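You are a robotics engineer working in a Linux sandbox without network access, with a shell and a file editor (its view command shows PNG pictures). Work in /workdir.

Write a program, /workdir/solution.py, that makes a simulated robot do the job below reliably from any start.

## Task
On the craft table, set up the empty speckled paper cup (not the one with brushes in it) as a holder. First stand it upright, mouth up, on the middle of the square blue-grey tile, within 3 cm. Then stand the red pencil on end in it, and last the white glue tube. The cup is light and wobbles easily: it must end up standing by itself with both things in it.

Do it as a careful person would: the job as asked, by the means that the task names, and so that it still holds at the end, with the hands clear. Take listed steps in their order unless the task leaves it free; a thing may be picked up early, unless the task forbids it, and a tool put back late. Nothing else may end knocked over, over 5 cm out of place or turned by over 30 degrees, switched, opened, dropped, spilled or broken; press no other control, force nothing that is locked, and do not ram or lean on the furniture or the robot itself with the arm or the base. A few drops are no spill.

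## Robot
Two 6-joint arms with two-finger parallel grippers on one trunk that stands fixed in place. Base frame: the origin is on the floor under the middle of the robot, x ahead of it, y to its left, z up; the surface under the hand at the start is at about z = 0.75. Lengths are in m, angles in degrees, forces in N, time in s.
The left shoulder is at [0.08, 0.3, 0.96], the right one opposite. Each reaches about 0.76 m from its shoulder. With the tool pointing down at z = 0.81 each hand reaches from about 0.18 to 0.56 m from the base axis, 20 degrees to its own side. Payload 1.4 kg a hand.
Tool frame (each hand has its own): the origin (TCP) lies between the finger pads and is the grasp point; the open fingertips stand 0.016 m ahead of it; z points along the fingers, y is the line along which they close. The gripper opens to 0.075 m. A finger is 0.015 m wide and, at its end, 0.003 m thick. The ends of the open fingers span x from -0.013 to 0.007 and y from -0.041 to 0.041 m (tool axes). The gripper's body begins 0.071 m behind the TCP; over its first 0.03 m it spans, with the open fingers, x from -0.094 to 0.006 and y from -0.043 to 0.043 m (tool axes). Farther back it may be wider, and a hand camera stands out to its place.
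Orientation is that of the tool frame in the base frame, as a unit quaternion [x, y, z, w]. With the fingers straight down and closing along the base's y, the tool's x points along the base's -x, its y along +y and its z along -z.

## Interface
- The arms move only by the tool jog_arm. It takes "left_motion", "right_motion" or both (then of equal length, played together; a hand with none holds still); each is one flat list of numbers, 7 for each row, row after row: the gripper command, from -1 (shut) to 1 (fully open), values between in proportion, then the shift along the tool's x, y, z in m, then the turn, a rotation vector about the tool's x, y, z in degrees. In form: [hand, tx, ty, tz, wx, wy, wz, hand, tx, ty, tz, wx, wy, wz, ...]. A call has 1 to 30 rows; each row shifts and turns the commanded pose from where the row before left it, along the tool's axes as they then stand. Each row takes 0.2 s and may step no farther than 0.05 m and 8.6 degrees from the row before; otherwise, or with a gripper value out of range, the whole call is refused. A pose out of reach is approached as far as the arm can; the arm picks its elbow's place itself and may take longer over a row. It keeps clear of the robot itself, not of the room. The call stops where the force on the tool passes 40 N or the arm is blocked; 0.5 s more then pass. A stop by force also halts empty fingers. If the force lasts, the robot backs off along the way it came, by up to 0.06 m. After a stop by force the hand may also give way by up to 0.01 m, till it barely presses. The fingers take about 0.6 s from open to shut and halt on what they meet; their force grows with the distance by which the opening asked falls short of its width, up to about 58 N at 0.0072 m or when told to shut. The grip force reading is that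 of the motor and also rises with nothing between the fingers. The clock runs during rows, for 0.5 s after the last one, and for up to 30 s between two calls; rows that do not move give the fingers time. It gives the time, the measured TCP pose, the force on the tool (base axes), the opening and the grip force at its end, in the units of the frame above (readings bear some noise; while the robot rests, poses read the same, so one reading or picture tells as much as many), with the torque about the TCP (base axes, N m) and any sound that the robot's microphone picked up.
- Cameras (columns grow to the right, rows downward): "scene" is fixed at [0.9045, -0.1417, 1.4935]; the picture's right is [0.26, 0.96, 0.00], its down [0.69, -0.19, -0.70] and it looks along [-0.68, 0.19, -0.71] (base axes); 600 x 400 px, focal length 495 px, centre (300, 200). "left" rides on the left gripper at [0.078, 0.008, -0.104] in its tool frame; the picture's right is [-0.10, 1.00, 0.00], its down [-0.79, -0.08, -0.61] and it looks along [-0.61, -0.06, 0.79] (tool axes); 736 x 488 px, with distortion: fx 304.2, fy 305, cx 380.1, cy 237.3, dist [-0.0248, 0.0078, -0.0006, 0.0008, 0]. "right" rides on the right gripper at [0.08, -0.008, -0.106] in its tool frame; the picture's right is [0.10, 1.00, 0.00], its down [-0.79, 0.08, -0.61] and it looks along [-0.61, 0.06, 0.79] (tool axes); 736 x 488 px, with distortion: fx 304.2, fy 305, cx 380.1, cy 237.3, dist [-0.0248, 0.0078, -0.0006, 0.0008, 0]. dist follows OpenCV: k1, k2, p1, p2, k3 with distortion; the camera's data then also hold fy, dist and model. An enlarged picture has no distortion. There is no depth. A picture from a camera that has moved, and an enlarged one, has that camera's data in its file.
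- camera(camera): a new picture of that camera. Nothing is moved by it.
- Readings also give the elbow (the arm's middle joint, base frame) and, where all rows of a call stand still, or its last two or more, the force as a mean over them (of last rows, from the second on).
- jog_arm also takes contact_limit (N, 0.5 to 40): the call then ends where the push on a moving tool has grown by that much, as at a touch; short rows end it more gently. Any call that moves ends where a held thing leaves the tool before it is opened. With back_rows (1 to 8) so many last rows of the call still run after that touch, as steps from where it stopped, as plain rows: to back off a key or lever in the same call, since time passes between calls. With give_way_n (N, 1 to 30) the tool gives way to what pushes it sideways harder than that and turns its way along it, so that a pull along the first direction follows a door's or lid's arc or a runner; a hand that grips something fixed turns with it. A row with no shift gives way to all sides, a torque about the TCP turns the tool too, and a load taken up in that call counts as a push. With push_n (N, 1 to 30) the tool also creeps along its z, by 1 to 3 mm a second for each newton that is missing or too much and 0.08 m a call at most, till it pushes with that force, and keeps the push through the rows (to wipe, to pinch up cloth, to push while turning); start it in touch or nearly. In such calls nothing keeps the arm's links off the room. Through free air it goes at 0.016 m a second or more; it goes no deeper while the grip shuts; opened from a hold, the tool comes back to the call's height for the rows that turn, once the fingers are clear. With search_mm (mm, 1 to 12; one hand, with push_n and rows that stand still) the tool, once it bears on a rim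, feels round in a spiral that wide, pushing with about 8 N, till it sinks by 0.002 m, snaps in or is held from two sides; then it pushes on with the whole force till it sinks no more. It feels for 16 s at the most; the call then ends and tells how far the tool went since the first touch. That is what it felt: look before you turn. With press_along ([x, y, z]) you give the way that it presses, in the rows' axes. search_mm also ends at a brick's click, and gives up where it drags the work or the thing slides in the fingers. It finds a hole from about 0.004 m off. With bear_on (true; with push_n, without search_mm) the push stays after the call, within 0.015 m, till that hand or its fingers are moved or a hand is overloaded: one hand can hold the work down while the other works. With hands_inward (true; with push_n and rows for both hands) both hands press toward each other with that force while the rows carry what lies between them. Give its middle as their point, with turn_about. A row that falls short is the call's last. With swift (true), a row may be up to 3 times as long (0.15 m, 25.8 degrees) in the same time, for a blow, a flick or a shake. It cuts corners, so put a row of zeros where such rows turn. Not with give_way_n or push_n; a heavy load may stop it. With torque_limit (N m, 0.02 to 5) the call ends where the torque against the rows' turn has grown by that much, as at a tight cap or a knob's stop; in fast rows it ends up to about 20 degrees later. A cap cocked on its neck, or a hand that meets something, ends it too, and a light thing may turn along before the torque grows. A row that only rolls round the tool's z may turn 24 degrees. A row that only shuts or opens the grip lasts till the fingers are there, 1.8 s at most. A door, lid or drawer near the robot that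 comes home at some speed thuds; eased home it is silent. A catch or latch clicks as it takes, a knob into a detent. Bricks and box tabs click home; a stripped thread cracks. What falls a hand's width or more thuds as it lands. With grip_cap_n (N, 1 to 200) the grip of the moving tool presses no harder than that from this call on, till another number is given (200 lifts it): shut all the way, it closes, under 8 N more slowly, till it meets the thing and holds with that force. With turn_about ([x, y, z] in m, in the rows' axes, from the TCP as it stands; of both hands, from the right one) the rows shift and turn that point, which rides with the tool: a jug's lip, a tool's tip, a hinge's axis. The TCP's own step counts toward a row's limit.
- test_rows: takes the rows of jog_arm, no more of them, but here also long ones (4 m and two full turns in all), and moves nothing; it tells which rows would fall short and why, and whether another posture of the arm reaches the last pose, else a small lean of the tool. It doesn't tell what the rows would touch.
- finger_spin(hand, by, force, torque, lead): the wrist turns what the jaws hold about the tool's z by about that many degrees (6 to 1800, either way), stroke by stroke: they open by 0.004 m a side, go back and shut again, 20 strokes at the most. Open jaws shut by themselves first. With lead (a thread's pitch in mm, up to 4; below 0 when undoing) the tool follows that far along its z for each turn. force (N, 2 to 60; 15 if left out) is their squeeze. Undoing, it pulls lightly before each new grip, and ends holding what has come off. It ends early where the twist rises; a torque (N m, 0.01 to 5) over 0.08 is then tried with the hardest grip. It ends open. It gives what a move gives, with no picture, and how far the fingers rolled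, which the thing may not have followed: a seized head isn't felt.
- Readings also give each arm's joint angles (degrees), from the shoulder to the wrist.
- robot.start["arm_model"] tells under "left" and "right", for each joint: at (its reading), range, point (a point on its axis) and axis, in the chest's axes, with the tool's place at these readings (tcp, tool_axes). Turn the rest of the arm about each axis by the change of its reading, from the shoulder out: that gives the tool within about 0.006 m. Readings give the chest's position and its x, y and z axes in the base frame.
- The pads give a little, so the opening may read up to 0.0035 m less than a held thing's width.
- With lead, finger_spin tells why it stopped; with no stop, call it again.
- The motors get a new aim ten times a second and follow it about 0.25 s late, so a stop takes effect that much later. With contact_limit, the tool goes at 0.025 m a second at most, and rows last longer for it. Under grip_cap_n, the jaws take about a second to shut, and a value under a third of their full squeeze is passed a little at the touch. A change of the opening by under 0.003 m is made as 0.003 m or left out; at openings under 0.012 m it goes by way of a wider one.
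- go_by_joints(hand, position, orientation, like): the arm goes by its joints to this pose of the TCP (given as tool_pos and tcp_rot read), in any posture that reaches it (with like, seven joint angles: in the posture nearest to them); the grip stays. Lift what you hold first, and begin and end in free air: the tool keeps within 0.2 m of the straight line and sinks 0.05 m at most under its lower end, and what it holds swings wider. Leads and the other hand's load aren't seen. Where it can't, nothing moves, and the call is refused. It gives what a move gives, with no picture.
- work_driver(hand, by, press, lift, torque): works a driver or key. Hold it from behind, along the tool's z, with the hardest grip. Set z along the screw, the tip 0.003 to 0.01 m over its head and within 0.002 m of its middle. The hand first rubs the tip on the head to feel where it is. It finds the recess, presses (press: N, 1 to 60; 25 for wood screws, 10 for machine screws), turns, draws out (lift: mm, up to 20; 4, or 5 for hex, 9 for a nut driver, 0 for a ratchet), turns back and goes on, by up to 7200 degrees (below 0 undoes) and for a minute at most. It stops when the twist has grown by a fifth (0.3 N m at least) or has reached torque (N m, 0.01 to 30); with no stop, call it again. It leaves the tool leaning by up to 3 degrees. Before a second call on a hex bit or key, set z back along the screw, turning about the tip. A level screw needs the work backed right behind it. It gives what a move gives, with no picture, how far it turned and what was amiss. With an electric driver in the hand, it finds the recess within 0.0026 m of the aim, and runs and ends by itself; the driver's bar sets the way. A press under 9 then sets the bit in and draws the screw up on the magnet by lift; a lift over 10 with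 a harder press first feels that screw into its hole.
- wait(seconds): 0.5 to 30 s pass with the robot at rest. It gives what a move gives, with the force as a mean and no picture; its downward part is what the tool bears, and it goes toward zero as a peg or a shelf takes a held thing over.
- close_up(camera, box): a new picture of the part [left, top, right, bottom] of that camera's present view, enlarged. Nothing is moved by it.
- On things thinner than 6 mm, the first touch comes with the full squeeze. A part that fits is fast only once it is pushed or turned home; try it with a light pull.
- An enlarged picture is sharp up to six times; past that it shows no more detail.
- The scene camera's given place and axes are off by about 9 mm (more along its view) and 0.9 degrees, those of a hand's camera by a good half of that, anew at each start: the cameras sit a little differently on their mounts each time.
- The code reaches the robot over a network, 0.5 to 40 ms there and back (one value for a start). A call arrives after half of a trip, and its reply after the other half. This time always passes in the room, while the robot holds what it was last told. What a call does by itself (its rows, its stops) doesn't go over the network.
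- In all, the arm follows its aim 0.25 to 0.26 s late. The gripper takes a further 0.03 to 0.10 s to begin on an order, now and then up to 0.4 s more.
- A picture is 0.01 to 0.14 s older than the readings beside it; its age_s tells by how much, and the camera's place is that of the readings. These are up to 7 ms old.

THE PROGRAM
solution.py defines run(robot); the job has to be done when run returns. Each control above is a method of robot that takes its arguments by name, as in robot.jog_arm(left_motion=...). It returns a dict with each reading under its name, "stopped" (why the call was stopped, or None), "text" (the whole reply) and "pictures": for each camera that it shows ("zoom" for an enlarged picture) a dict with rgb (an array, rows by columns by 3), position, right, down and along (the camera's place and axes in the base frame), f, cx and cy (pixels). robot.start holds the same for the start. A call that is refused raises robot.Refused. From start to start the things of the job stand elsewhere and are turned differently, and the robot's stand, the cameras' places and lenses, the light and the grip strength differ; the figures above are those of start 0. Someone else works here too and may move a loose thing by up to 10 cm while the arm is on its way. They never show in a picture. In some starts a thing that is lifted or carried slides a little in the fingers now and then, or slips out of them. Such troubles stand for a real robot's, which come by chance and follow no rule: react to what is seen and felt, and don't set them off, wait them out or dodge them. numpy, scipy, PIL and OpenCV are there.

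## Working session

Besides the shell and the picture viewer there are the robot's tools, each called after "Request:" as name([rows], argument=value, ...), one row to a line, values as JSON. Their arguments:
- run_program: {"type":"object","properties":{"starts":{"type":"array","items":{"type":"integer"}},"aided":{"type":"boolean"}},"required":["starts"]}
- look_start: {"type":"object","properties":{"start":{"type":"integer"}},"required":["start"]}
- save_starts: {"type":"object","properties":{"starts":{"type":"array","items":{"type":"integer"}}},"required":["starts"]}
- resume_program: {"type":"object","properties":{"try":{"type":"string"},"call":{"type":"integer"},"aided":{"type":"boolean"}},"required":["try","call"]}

Start 0 reads:
t: 0.0
left_tool_pos: [0.3937, 0.2997, 0.8875]
left_tcp_rot: [0.004, 1.0, 0.003, -0.007]
left_ft_force: [-0.8, -0.3, 0.7]
left_torque: [0.0, -0.01, -0.02]
left_width: 0.0749
left_gripper_force: 0.2
left_joint angles: [0.3, 26.7, 0.0, 92.9, 61.3, 90.4, -0.2]
left_elbow: [0.1979, 0.2991, 1.1959]
right_tool_pos: [0.3973, -0.2995, 0.8843]
right_tcp_rot: [-0.005, 1.0, -0.003, 0.0]
right_ft_force: [-0.3, -0.1, -0.4]
right_torque: [-0.01, 0.0, -0.01]
right_width: 0.0749
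right_gripper_force: 0.0
right_joint angles: [0.3, 26.8, 0.0, 93.3, 59.9, 90.3, -0.3]
right_elbow: [0.1992, -0.2991, 1.196]
chest position: [0.0001, -0.0, 0.96]
chest axes: [[1.0, 0.0, 0.0], [0.0, 1.0, 0.0], [0.0, 0.0, 1.0]]
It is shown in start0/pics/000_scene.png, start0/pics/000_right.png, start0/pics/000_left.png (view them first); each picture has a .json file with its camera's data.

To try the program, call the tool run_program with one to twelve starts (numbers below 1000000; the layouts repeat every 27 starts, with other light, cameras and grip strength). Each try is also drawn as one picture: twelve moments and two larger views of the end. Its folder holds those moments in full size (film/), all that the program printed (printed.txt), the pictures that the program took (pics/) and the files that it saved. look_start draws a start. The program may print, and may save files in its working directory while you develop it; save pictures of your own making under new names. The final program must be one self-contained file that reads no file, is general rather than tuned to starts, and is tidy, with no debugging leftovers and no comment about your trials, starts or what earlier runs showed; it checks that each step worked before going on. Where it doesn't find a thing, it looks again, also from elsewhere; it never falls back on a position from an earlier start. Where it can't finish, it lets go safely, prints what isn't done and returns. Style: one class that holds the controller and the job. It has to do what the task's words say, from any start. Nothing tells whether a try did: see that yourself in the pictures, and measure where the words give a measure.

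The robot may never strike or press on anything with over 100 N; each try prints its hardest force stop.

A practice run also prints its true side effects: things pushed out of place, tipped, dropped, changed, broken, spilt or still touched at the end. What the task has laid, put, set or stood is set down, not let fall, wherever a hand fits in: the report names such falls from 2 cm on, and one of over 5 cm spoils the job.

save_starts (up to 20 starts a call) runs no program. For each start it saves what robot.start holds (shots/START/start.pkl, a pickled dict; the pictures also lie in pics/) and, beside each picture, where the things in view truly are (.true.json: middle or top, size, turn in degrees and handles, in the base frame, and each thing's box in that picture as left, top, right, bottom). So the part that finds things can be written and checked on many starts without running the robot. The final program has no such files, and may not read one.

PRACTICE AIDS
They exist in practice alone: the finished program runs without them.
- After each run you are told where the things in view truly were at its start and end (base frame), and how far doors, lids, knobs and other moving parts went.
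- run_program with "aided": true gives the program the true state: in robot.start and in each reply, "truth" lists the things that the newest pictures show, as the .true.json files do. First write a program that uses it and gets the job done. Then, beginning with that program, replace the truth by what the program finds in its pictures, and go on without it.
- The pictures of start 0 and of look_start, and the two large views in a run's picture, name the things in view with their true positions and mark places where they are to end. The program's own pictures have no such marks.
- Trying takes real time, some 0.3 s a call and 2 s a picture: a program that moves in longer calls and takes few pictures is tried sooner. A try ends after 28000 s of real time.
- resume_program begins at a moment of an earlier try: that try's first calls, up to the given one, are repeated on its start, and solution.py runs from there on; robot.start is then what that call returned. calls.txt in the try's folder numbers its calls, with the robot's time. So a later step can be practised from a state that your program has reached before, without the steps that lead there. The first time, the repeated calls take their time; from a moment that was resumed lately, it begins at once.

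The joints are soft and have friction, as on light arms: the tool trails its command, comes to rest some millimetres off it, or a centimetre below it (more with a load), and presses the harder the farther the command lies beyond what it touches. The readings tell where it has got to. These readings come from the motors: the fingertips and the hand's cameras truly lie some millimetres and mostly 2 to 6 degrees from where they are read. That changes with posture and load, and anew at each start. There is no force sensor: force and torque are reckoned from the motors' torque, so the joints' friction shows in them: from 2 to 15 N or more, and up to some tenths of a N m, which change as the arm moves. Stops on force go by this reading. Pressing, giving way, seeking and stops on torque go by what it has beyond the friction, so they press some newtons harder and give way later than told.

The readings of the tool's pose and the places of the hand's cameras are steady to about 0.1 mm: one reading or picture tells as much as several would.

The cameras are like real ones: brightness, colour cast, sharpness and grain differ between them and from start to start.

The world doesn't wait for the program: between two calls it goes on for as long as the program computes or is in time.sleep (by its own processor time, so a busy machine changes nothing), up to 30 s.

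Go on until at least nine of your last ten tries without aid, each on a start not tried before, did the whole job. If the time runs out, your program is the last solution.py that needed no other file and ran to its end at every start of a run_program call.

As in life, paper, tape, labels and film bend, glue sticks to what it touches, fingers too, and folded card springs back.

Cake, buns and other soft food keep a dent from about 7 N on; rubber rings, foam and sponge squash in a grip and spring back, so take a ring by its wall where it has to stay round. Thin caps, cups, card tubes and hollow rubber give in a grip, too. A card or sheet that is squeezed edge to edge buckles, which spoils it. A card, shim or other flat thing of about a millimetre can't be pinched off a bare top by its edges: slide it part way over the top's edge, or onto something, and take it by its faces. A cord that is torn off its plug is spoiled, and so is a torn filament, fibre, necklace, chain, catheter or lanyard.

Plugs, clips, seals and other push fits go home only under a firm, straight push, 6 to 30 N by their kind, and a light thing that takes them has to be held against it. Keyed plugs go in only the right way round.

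```bash
cd /workdir; ls -laR . | head -50; cat start0/pics/*.json; python3 -c "import cv2, scipy, numpy; print(cv2.__version__, scipy.__version__, numpy.__version__)"; nproc; free -g; pip list 2>/dev/null
```

```text
.:
total 16
drwxr-xr-x  4 agent agent 4096 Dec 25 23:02 .
drwxr-xr-x 22 root  root  4096 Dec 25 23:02 ..
drwxr-xr-x  2 agent agent 4096 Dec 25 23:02 pics
drwxr-xr-x  3 agent agent 4096 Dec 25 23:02 start0

./pics:
total 8
drwxr-xr-x 2 agent agent 4096 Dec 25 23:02 .
drwxr-xr-x 4 agent agent 4096 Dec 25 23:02 ..

./start0:
total 12
drwxr-xr-x 3 agent agent 4096 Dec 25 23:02 .
drwxr-xr-x 4 agent agent 4096 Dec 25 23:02 ..
drwxr-xr-x 2 agent agent 4096 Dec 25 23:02 pics

./start0/pics:
total 1256
drwxr-xr-x 2 agent agent   4096 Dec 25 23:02 .
drwxr-xr-x 3 agent agent   4096 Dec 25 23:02 ..
-rw-r--r-- 1 agent agent    278 Jan  1  1970 000_left.json
-rw-r--r-- 1 agent agent 388819 Jan  1  1970 000_left.png
-rw-r--r-- 1 agent agent    279 Jan  1  1970 000_right.json
-rw-r--r-- 1 agent agent 493772 Jan  1  1970 000_right.png
-rw-r--r-- 1 agent agent    197 Jan  1  1970 000_scene.json
-rw-r--r-- 1 agent agent 379444 Jan  1  1970 000_scene.png
{"position": [0.3172, 0.3074, 0.9925], "right": [0.1059, 0.9944, 0.0049], "down": [0.7946, -0.0876, 0.6009], "along": [0.5979, -0.0598, -0.7994], "f": 304.2, "cx": 380.1, "cy": 237.3, "fy": 305.0, "dist": [-0.0248, 0.0078, -0.0006, 0.0008, 0], "model": "radial", "age_s": 0.056}{"position": [0.3186, -0.3083, 0.9903], "right": [-0.1073, 0.9943, -0.0059], "down": [0.7853, 0.0884, 0.6128], "along": [0.6097, 0.0611, -0.7903], "f": 304.2, "cx": 380.1, "cy": 237.3, "fy": 305.0, "dist": [-0.0248, 0.0078, -0.0006, 0.0008, 0], "model": "radial", "age_s": 0.053}{"position": [0.9045, -0.1417, 1.4935], "right": [0.2631, 0.9648, 0.0], "down":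 [0.6857, -0.187, -0.7034], "along": [-0.6786, 0.1851, -0.7108], "f": 494.6, "cx": 300.0, "cy": 200.0, "age_s": 0.033}4.12.0 1.16.1 2.3.5
2
               total        used        free      shared  buff/cache   available
Mem:               3           0           3           0           0           3
Swap:              0           0           0
```

View /workdir/start0/pics/000_scene.png

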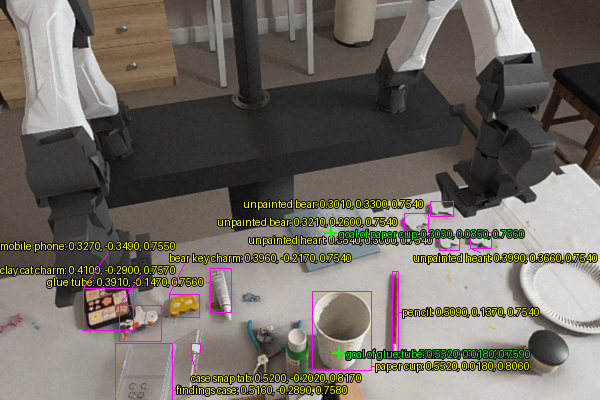

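View /workdir/start0/pics/000_right.png

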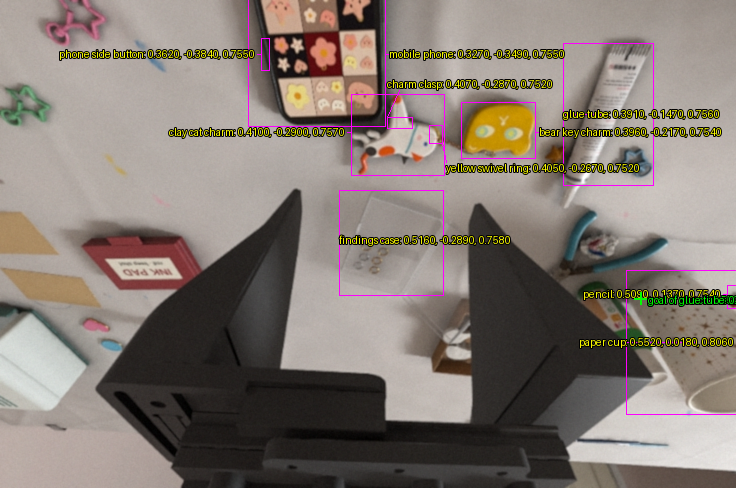

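View /workdir/start0/pics/000_left.png

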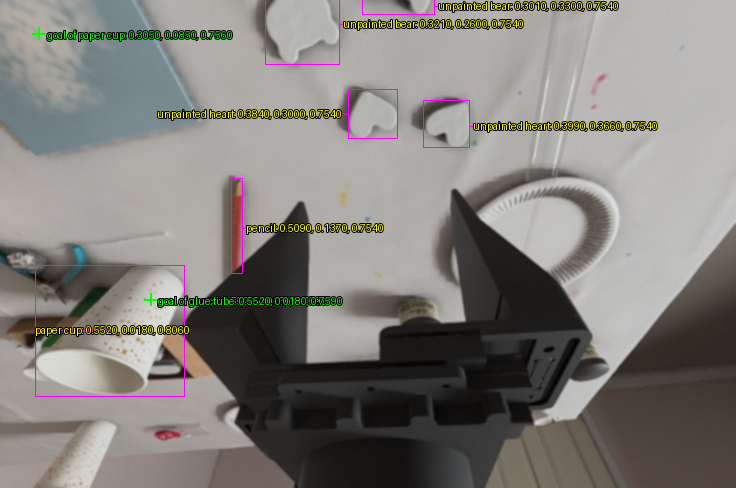

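Request:
save_starts(starts=[0,1,2,3,4,5,6,7,8,9,10,11,12,13,14,15,16,17,18,19])

```text
shots/0: start.pkl, pics/000_scene.true.json, pics/000_right.true.json, pics/000_left.true.json
shots/1: start.pkl, pics/000_scene.true.json, pics/000_right.true.json, pics/000_left.true.json
shots/2: start.pkl, pics/000_scene.true.json, pics/000_right.true.json, pics/000_left.true.json
shots/3: start.pkl, pics/000_scene.true.json, pics/000_right.true.json, pics/000_left.true.json
shots/4: start.pkl, pics/000_scene.true.json, pics/000_right.true.json, pics/000_left.true.json
shots/5: start.pkl, pics/000_scene.true.json, pics/000_right.true.json, pics/000_left.true.json
shots/6: start.pkl, pics/000_scene.true.json, pics/000_right.true.json, pics/000_left.true.json
shots/7: start.pkl, pics/000_scene.true.json, pics/000_right.true.json, pics/000_left.true.json
shots/8: start.pkl, pics/000_scene.true.json, pics/000_right.true.json, pics/000_left.true.json
shots/9: start.pkl, pics/000_scene.true.json, pics/000_right.true.json, pics/000_left.true.json
shots/10: start.pkl, pics/000_scene.true.json, pics/000_right.true.json, pics/000_left.true.json
shots/11: start.pkl, pics/000_scene.true.json, pics/000_right.true.json, pics/000_left.true.json
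shots/12: start.pkl, pics/000_scene.true.json, pics/000_right.true.json, pics/000_left.true.json
shots/13: start.pkl, pics/000_scene.true.json, pics/000_right.true.json, pics/000_left.true.json
shots/14: start.pkl, pics/000_scene.true.json, pics/000_right.true.json, pics/000_left.true.json
shots/15: start.pkl, pics/000_scene.true.json, pics/000_right.true.json, pics/000_left.true.json
shots/16: start.pkl, pics/000_scene.true.json, pics/000_right.true.json, pics/000_left.true.json
shots/17: start.pkl, pics/000_scene.true.json, pics/000_right.true.json, pics/000_left.true.json
shots/18: start.pkl, pics/000_scene.true.json, pics/000_right.true.json, pics/000_left.true.json
shots/19: start.pkl, pics/000_scene.true.json, pics/000_right.true.json, pics/000_left.true.json
```

Request:
save_starts(starts=[20,21,22,23,24,25,26,27,28,29,30,31,32,33,34,35,36,37,38,39])

```text
shots/20: start.pkl, pics/000_scene.true.json, pics/000_right.true.json, pics/000_left.true.json
shots/21: start.pkl, pics/000_scene.true.json, pics/000_right.true.json, pics/000_left.true.json
shots/22: start.pkl, pics/000_scene.true.json, pics/000_right.true.json, pics/000_left.true.json
shots/23: start.pkl, pics/000_scene.true.json, pics/000_right.true.json, pics/000_left.true.json
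shots/24: start.pkl, pics/000_scene.true.json, pics/000_right.true.json, pics/000_left.true.json
shots/25: start.pkl, pics/000_scene.true.json, pics/000_right.true.json, pics/000_left.true.json
shots/26: start.pkl, pics/000_scene.true.json, pics/000_right.true.json, pics/000_left.true.json
shots/27: start.pkl, pics/000_scene.true.json, pics/000_right.true.json, pics/000_left.true.json
shots/28: start.pkl, pics/000_scene.true.json, pics/000_right.true.json, pics/000_left.true.json
shots/29: start.pkl, pics/000_scene.true.json, pics/000_right.true.json, pics/000_left.true.json
shots/30: start.pkl, pics/000_scene.true.json, pics/000_right.true.json, pics/000_left.true.json
shots/31: start.pkl, pics/000_scene.true.json, pics/000_right.true.json, pics/000_left.true.json
shots/32: start.pkl, pics/000_scene.true.json, pics/000_right.true.json, pics/000_left.true.json
shots/33: start.pkl, pics/000_scene.true.json, pics/000_right.true.json, pics/000_left.true.json
shots/34: start.pkl, pics/000_scene.true.json, pics/000_right.true.json, pics/000_left.true.json
shots/35: start.pkl, pics/000_scene.true.json, pics/000_right.true.json, pics/000_left.true.json
shots/36: start.pkl, pics/000_scene.true.json, pics/000_right.true.json, pics/000_left.true.json
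shots/37: start.pkl, pics/000_scene.true.json, pics/000_right.true.json, pics/000_left.true.json
shots/38: start.pkl, pics/000_scene.true.json, pics/000_right.true.json, pics/000_left.true.json
shots/39: start.pkl, pics/000_scene.true.json, pics/000_right.true.json, pics/000_left.true.json
```

```bash
cd /workdir; ls shots/0 shots/0/pics; cat shots/0/pics/000_scene.true.json; echo; python3 -c "
import pickle
d=pickle.load(open('shots/0/start.pkl','rb'))
for k,v in d.items():
    if k!='pictures': print(k,':',v)
    else:
        for c,p in v.items(): print(c,{a:(b if a!='rgb' else b.shape) for a,b in p.items()})
"
```

```text
shots/0:
pics
start.pkl

shots/0/pics:
000_left.json
000_left.png
000_left.true.json
000_right.json
000_right.png
000_right.true.json
000_scene.json
000_scene.png
000_scene.true.json
{"time_s": 0.0, "things": [{"name": "paper cup", "centre": [0.552, 0.018, 0.806], "size": [0.083, 0.083, 0.113], "yaw": -90.0, "tilt": 0, "foot_top_z": [0.75, 0.863], "box": [312, 291, 371, 370]}, {"name": "work tile", "top": [0.305, 0.085, 0.756], "size": [0.14, 0.14], "yaw": 94.0}, {"name": "pencil", "centre": [0.509, 0.137, 0.754], "size": [0.172, 0.008, 0.008], "yaw": 155.0, "tilt": 0, "foot_top_z": [0.75, 0.758], "box": [392, 271, 398, 359]}, {"name": "glue tube", "centre": [0.391, -0.147, 0.756], "size": [0.024, 0.017, 0.112], "yaw": -86.0, "tilt": 86, "foot_top_z": [0.743, 0.769], "box": [210, 268, 231, 312]}, {"name": "clay cat charm", "centre": [0.41, -0.29, 0.757], "size": [0.067, 0.063, 0.007], "yaw": -90.0, "tilt": 0, "foot_top_z": [0.754, 0.761], "box": [119, 305, 161, 341]}, {"name": "charm clasp", "centre": [0.407, -0.287, 0.752], "moves": "turns", "axis": [0.54, -0.84, 0.0], "pivot": [0.409, -0.273, 0.752], "now": 0.0, "shut_open": [0.0, 360.0]}, {"name":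 "unpainted heart", "centre": [0.384, 0.3, 0.754], "size": [0.04, 0.034, 0.007], "yaw": -80.0, "tilt": 0, "foot_top_z": [0.75, 0.757], "box": [439, 234, 459, 250]}, {"name": "yellow swivel ring", "centre": [0.405, -0.267, 0.752], "moves": "turns", "axis": [0.0, 0.0, 1.0], "pivot": [0.408, -0.259, 0.752], "now": -0.0, "shut_open": [-100.0, 100.0]}, {"name": "unpainted heart", "centre": [0.399, 0.366, 0.754], "size": [0.04, 0.034, 0.007], "yaw": -125.0, "tilt": 0, "foot_top_z": [0.75, 0.757], "box": [470, 232, 491, 248]}, {"name": "bear key charm", "centre": [0.396, -0.217, 0.754], "size": [0.051, 0.038, 0.008], "yaw": -90.0, "tilt": 0, "foot_top_z": [0.75, 0.758], "box": [169, 294, 199, 317]}, {"name": "mobile phone", "centre": [0.327, -0.349, 0.755], "size": [0.076, 0.152, 0.01], "yaw": -83.0, "tilt": 0, "foot_top_z": [0.75, 0.76], "box": [83, 288, 133, 330]}, {"name": "unpainted bear", "centre": [0.321, 0.26, 0.754], "size": [0.045, 0.037, 0.007], "yaw": -75.0, "tilt": 0, "foot_top_z": [0.75, 0.757], "box": [404, 213, 428, 232]}, {"name": "phone side button", "centre": [0.362, -0.384, 0.755], "handles": [[0.362, -0.385, 0.755]], "moves": "slides", "axis": [-0.12, 0.99, 0.0], "now": -0.0, "shut_open": [0.0, 0.001]}, {"name": "unpainted bear", "centre": [0.301, 0.33, 0.754], "size": [0.045, 0.037, 0.007], "yaw": -110.0, "tilt": 0, "foot_top_z": [0.75, 0.757], "box": [430, 201, 453, 216]}, {"name": "case snap tab", "centre": [0.52, -0.202, 0.817], "handles": [[0.52, -0.205, 0.821]], "moves": "turns", "axis": [-0.97, 0.25, 0.0], "pivot": [0.522, -0.197, 0.812], "now": -0.0, "shut_open": [0.0, 25.0], "box": [191, 343, 200, 353]}, {"name": "findings case", "centre": [0.516, -0.289, 0.758], "size": [0.105, 0.069, 0.017], "yaw": -15.0, "tilt": 0, "foot_top_z": [0.75, 0.767], "box":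 [115, 343, 172, 400]}]}
stopped : None
text : t: 0.0
left_tool_pos: [0.3937, 0.2997, 0.8875]
left_tcp_rot: [0.004, 1.0, 0.003, -0.007]
left_ft_force: [-0.8, -0.3, 0.7]
left_torque: [0.0, -0.01, -0.02]
left_width: 0.0749
left_gripper_force: 0.2
left_joint angles: [0.3, 26.7, 0.0, 92.9, 61.3, 90.4, -0.2]
left_elbow: [0.1979, 0.2991, 1.1959]
right_tool_pos: [0.3973, -0.2995, 0.8843]
right_tcp_rot: [-0.005, 1.0, -0.003, 0.0]
right_ft_force: [-0.3, -0.1, -0.4]
right_torque: [-0.01, 0.0, -0.01]
right_width: 0.0749
right_gripper_force: 0.0
right_joint angles: [0.3, 26.8, 0.0, 93.3, 59.9, 90.3, -0.3]
right_elbow: [0.1992, -0.2991, 1.196]
chest position: [0.0001, -0.0, 0.96]
chest axes: [[1.0, 0.0, 0.0], [0.0, 1.0, 0.0], [0.0, 0.0, 1.0]]
t : 0.0
left_tool_pos : [0.3937, 0.2997, 0.8875]
left_tcp_rot : [0.004, 1.0, 0.003, -0.007]
left_ft_force : [-0.8, -0.3, 0.7]
left_torque : [0.0, -0.01, -0.02]
left_width : 0.0749
left_gripper_force : 0.2
left_joint angles : [0.3, 26.7, 0.0, 92.9, 61.3, 90.4, -0.2]
left_elbow : [0.1979, 0.2991, 1.1959]
right_tool_pos : [0.3973, -0.2995, 0.8843]
right_tcp_rot : [-0.005, 1.0, -0.003, 0.0]
right_ft_force : [-0.3, -0.1, -0.4]
right_torque : [-0.01, 0.0, -0.01]
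right_width : 0.0749
right_gripper_force : 0.0
right_joint angles : [0.3, 26.8, 0.0, 93.3, 59.9, 90.3, -0.3]
right_elbow : [0.1992, -0.2991, 1.196]
chest position : [0.0001, -0.0, 0.96]
chest axes : [[1.0, 0.0, 0.0], [0.0, 1.0, 0.0], [0.0, 0.0, 1.0]]
scene {'position': array([ 0.9045, -0.1417,  1.4935]), 'right': array([0.2631, 0.9648, 0.    ]), 'down': array([ 0.6857, -0.187 , -0.7034]), 'along': array([-0.6786,  0.1851, -0.7108]), 'f': 494.6, 'cx': 300.0, 'cy': 200.0, 'age_s': 0.033, 'rgb': (400, 600, 3)}
right {'position': array([ 0.3186, -0.3083,  0.9903]), 'right': array([-0.1073,  0.9943, -0.0059]), 'down': array([0.7853, 0.0884, 0.6128]), 'along': array([ 0.6097,  0.0611, -0.7903]), 'f': 304.2, 'cx': 380.1, 'cy': 237.3, 'fy': 305.0, 'dist': array([-0.0248,  0.0078, -0.0006,  0.0008,  0.    ]), 'model': 'radial', 'age_s': 0.053, 'rgb': (488, 736, 3)}
left {'position': array([0.3172, 0.3074, 0.9925]), 'right': array([0.1059, 0.9944, 0.0049]), 'down': array([ 0.7946, -0.0876,  0.6009]), 'along': array([ 0.5979, -0.0598, -0.7994]), 'f': 304.2, 'cx': 380.1, 'cy': 237.3, 'fy': 305.0, 'dist': array([-0.0248,  0.0078, -0.0006,  0.0008,  0.    ]), 'model': 'radial', 'age_s': 0.056, 'rgb': (488, 736, 3)}
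arm_model : {'left': {'at': [0.26, 26.66, 0.0, 92.89, 61.26, 90.4, -0.21], 'range': [[-148.0, 173.0], [-88.0, 118.0], [0.0, 0.0], [2.0, 175.0], [-88.0, 88.0], [2.0, 178.0], [-118.0, 118.0]], 'point': [[0.06, 0.3, -0.0409], [0.08, 0.2999, 0.0], [0.08, 0.2999, 0.0], [0.1985, 0.2993, 0.2359], [0.4412, 0.2982, 0.1673], [0.4796, 0.2981, 0.0927], [0.4396, 0.2985, 0.058]], 'axis': [[0.0, 0.0, -1.0], [0.0046, 1.0, 0.0], [0.0, 0.0, 0.0], [0.0046, 1.0, 0.0], [0.0046, 1.0, 0.0], [0.9999, -0.0046, -0.0142], [0.0142, -0.007, 0.9999]], 'slides': [False, False, False, False, False, False, False], 'tcp': [0.3938, 0.2998, -0.0724], 'tool_axes': [[-0.9999, 0.0083, 0.0143], [0.0084, 0.9999, 0.0069], [-0.0142, 0.007, -0.9999]]}, 'right': {'at': [0.28, 26.82, 0.0, 93.27, 59.86, 90.29, -0.31], 'range': [[-148.0, 173.0], [-88.0, 118.0], [0.0, 0.0], [2.0, 175.0], [-88.0, 88.0], [2.0, 178.0], [-118.0, 118.0]], 'point': [[0.06, -0.3, -0.0409], [0.08, -0.2999, 0.0], [0.08, -0.2999, 0.0], [0.1991, -0.2993, 0.2356], [0.4412, -0.2981, 0.1646], [0.4807, -0.2979, 0.0907], [0.4413, -0.2983, 0.0553]], 'axis': [[0.0, 0.0, 1.0], [-0.0049, 1.0, 0.0], [0.0, 0.0, 0.0], [-0.0049, 1.0, 0.0], [-0.0049, 1.0, 0.0], [-1.0, -0.0049, -0.0007], [0.0007, -0.0051, -1.0]], 'slides': [False, False, False, False, False, False, False], 'tcp': [0.3974, -0.2994, -0.0757], 'tool_axes': [[-0.9999, -0.0104, -0.0007], [-0.0104, 0.9999, -0.0051], [0.0007, -0.0051, -1.0]]}}
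```

```bash
cd /workdir; mkdir -p dev; cat > dev/mont.py <<'E'
import sys, cv2, numpy as np
def mont(ims, cols, labels=None):
    h=max(i.shape[0] for i in ims); w=max(i.shape[1] for i in ims)
    rows=(len(ims)+cols-1)//cols
    M=np.zeros((rows*h,cols*w,3),np.uint8)
    for k,i in enumerate(ims):
        r,c=divmod(k,cols); M[r*h:r*h+i.shape[0],c*w:c*w+i.shape[1]]=i
        if labels: cv2.putText(M,str(labels[k]),(c*w+5,r*h+20),0,0.7,(0,255,255),2)
    return M
if __name__=='__main__':
    import pickle
    for g in range(3):
        ims=[];L=[]
        for s in range(g*9,g*9+9):
            d=pickle.load(open(f'shots/{s}/start.pkl','rb'))
            ims.append(d['pictures']['scene']['rgb'][:,:,::-1]);L.append(s)
        cv2.imwrite(f'dev/m{g}.png',mont(ims,3,L))
E
python3 dev/mont.py
```

```text
(no output)
```

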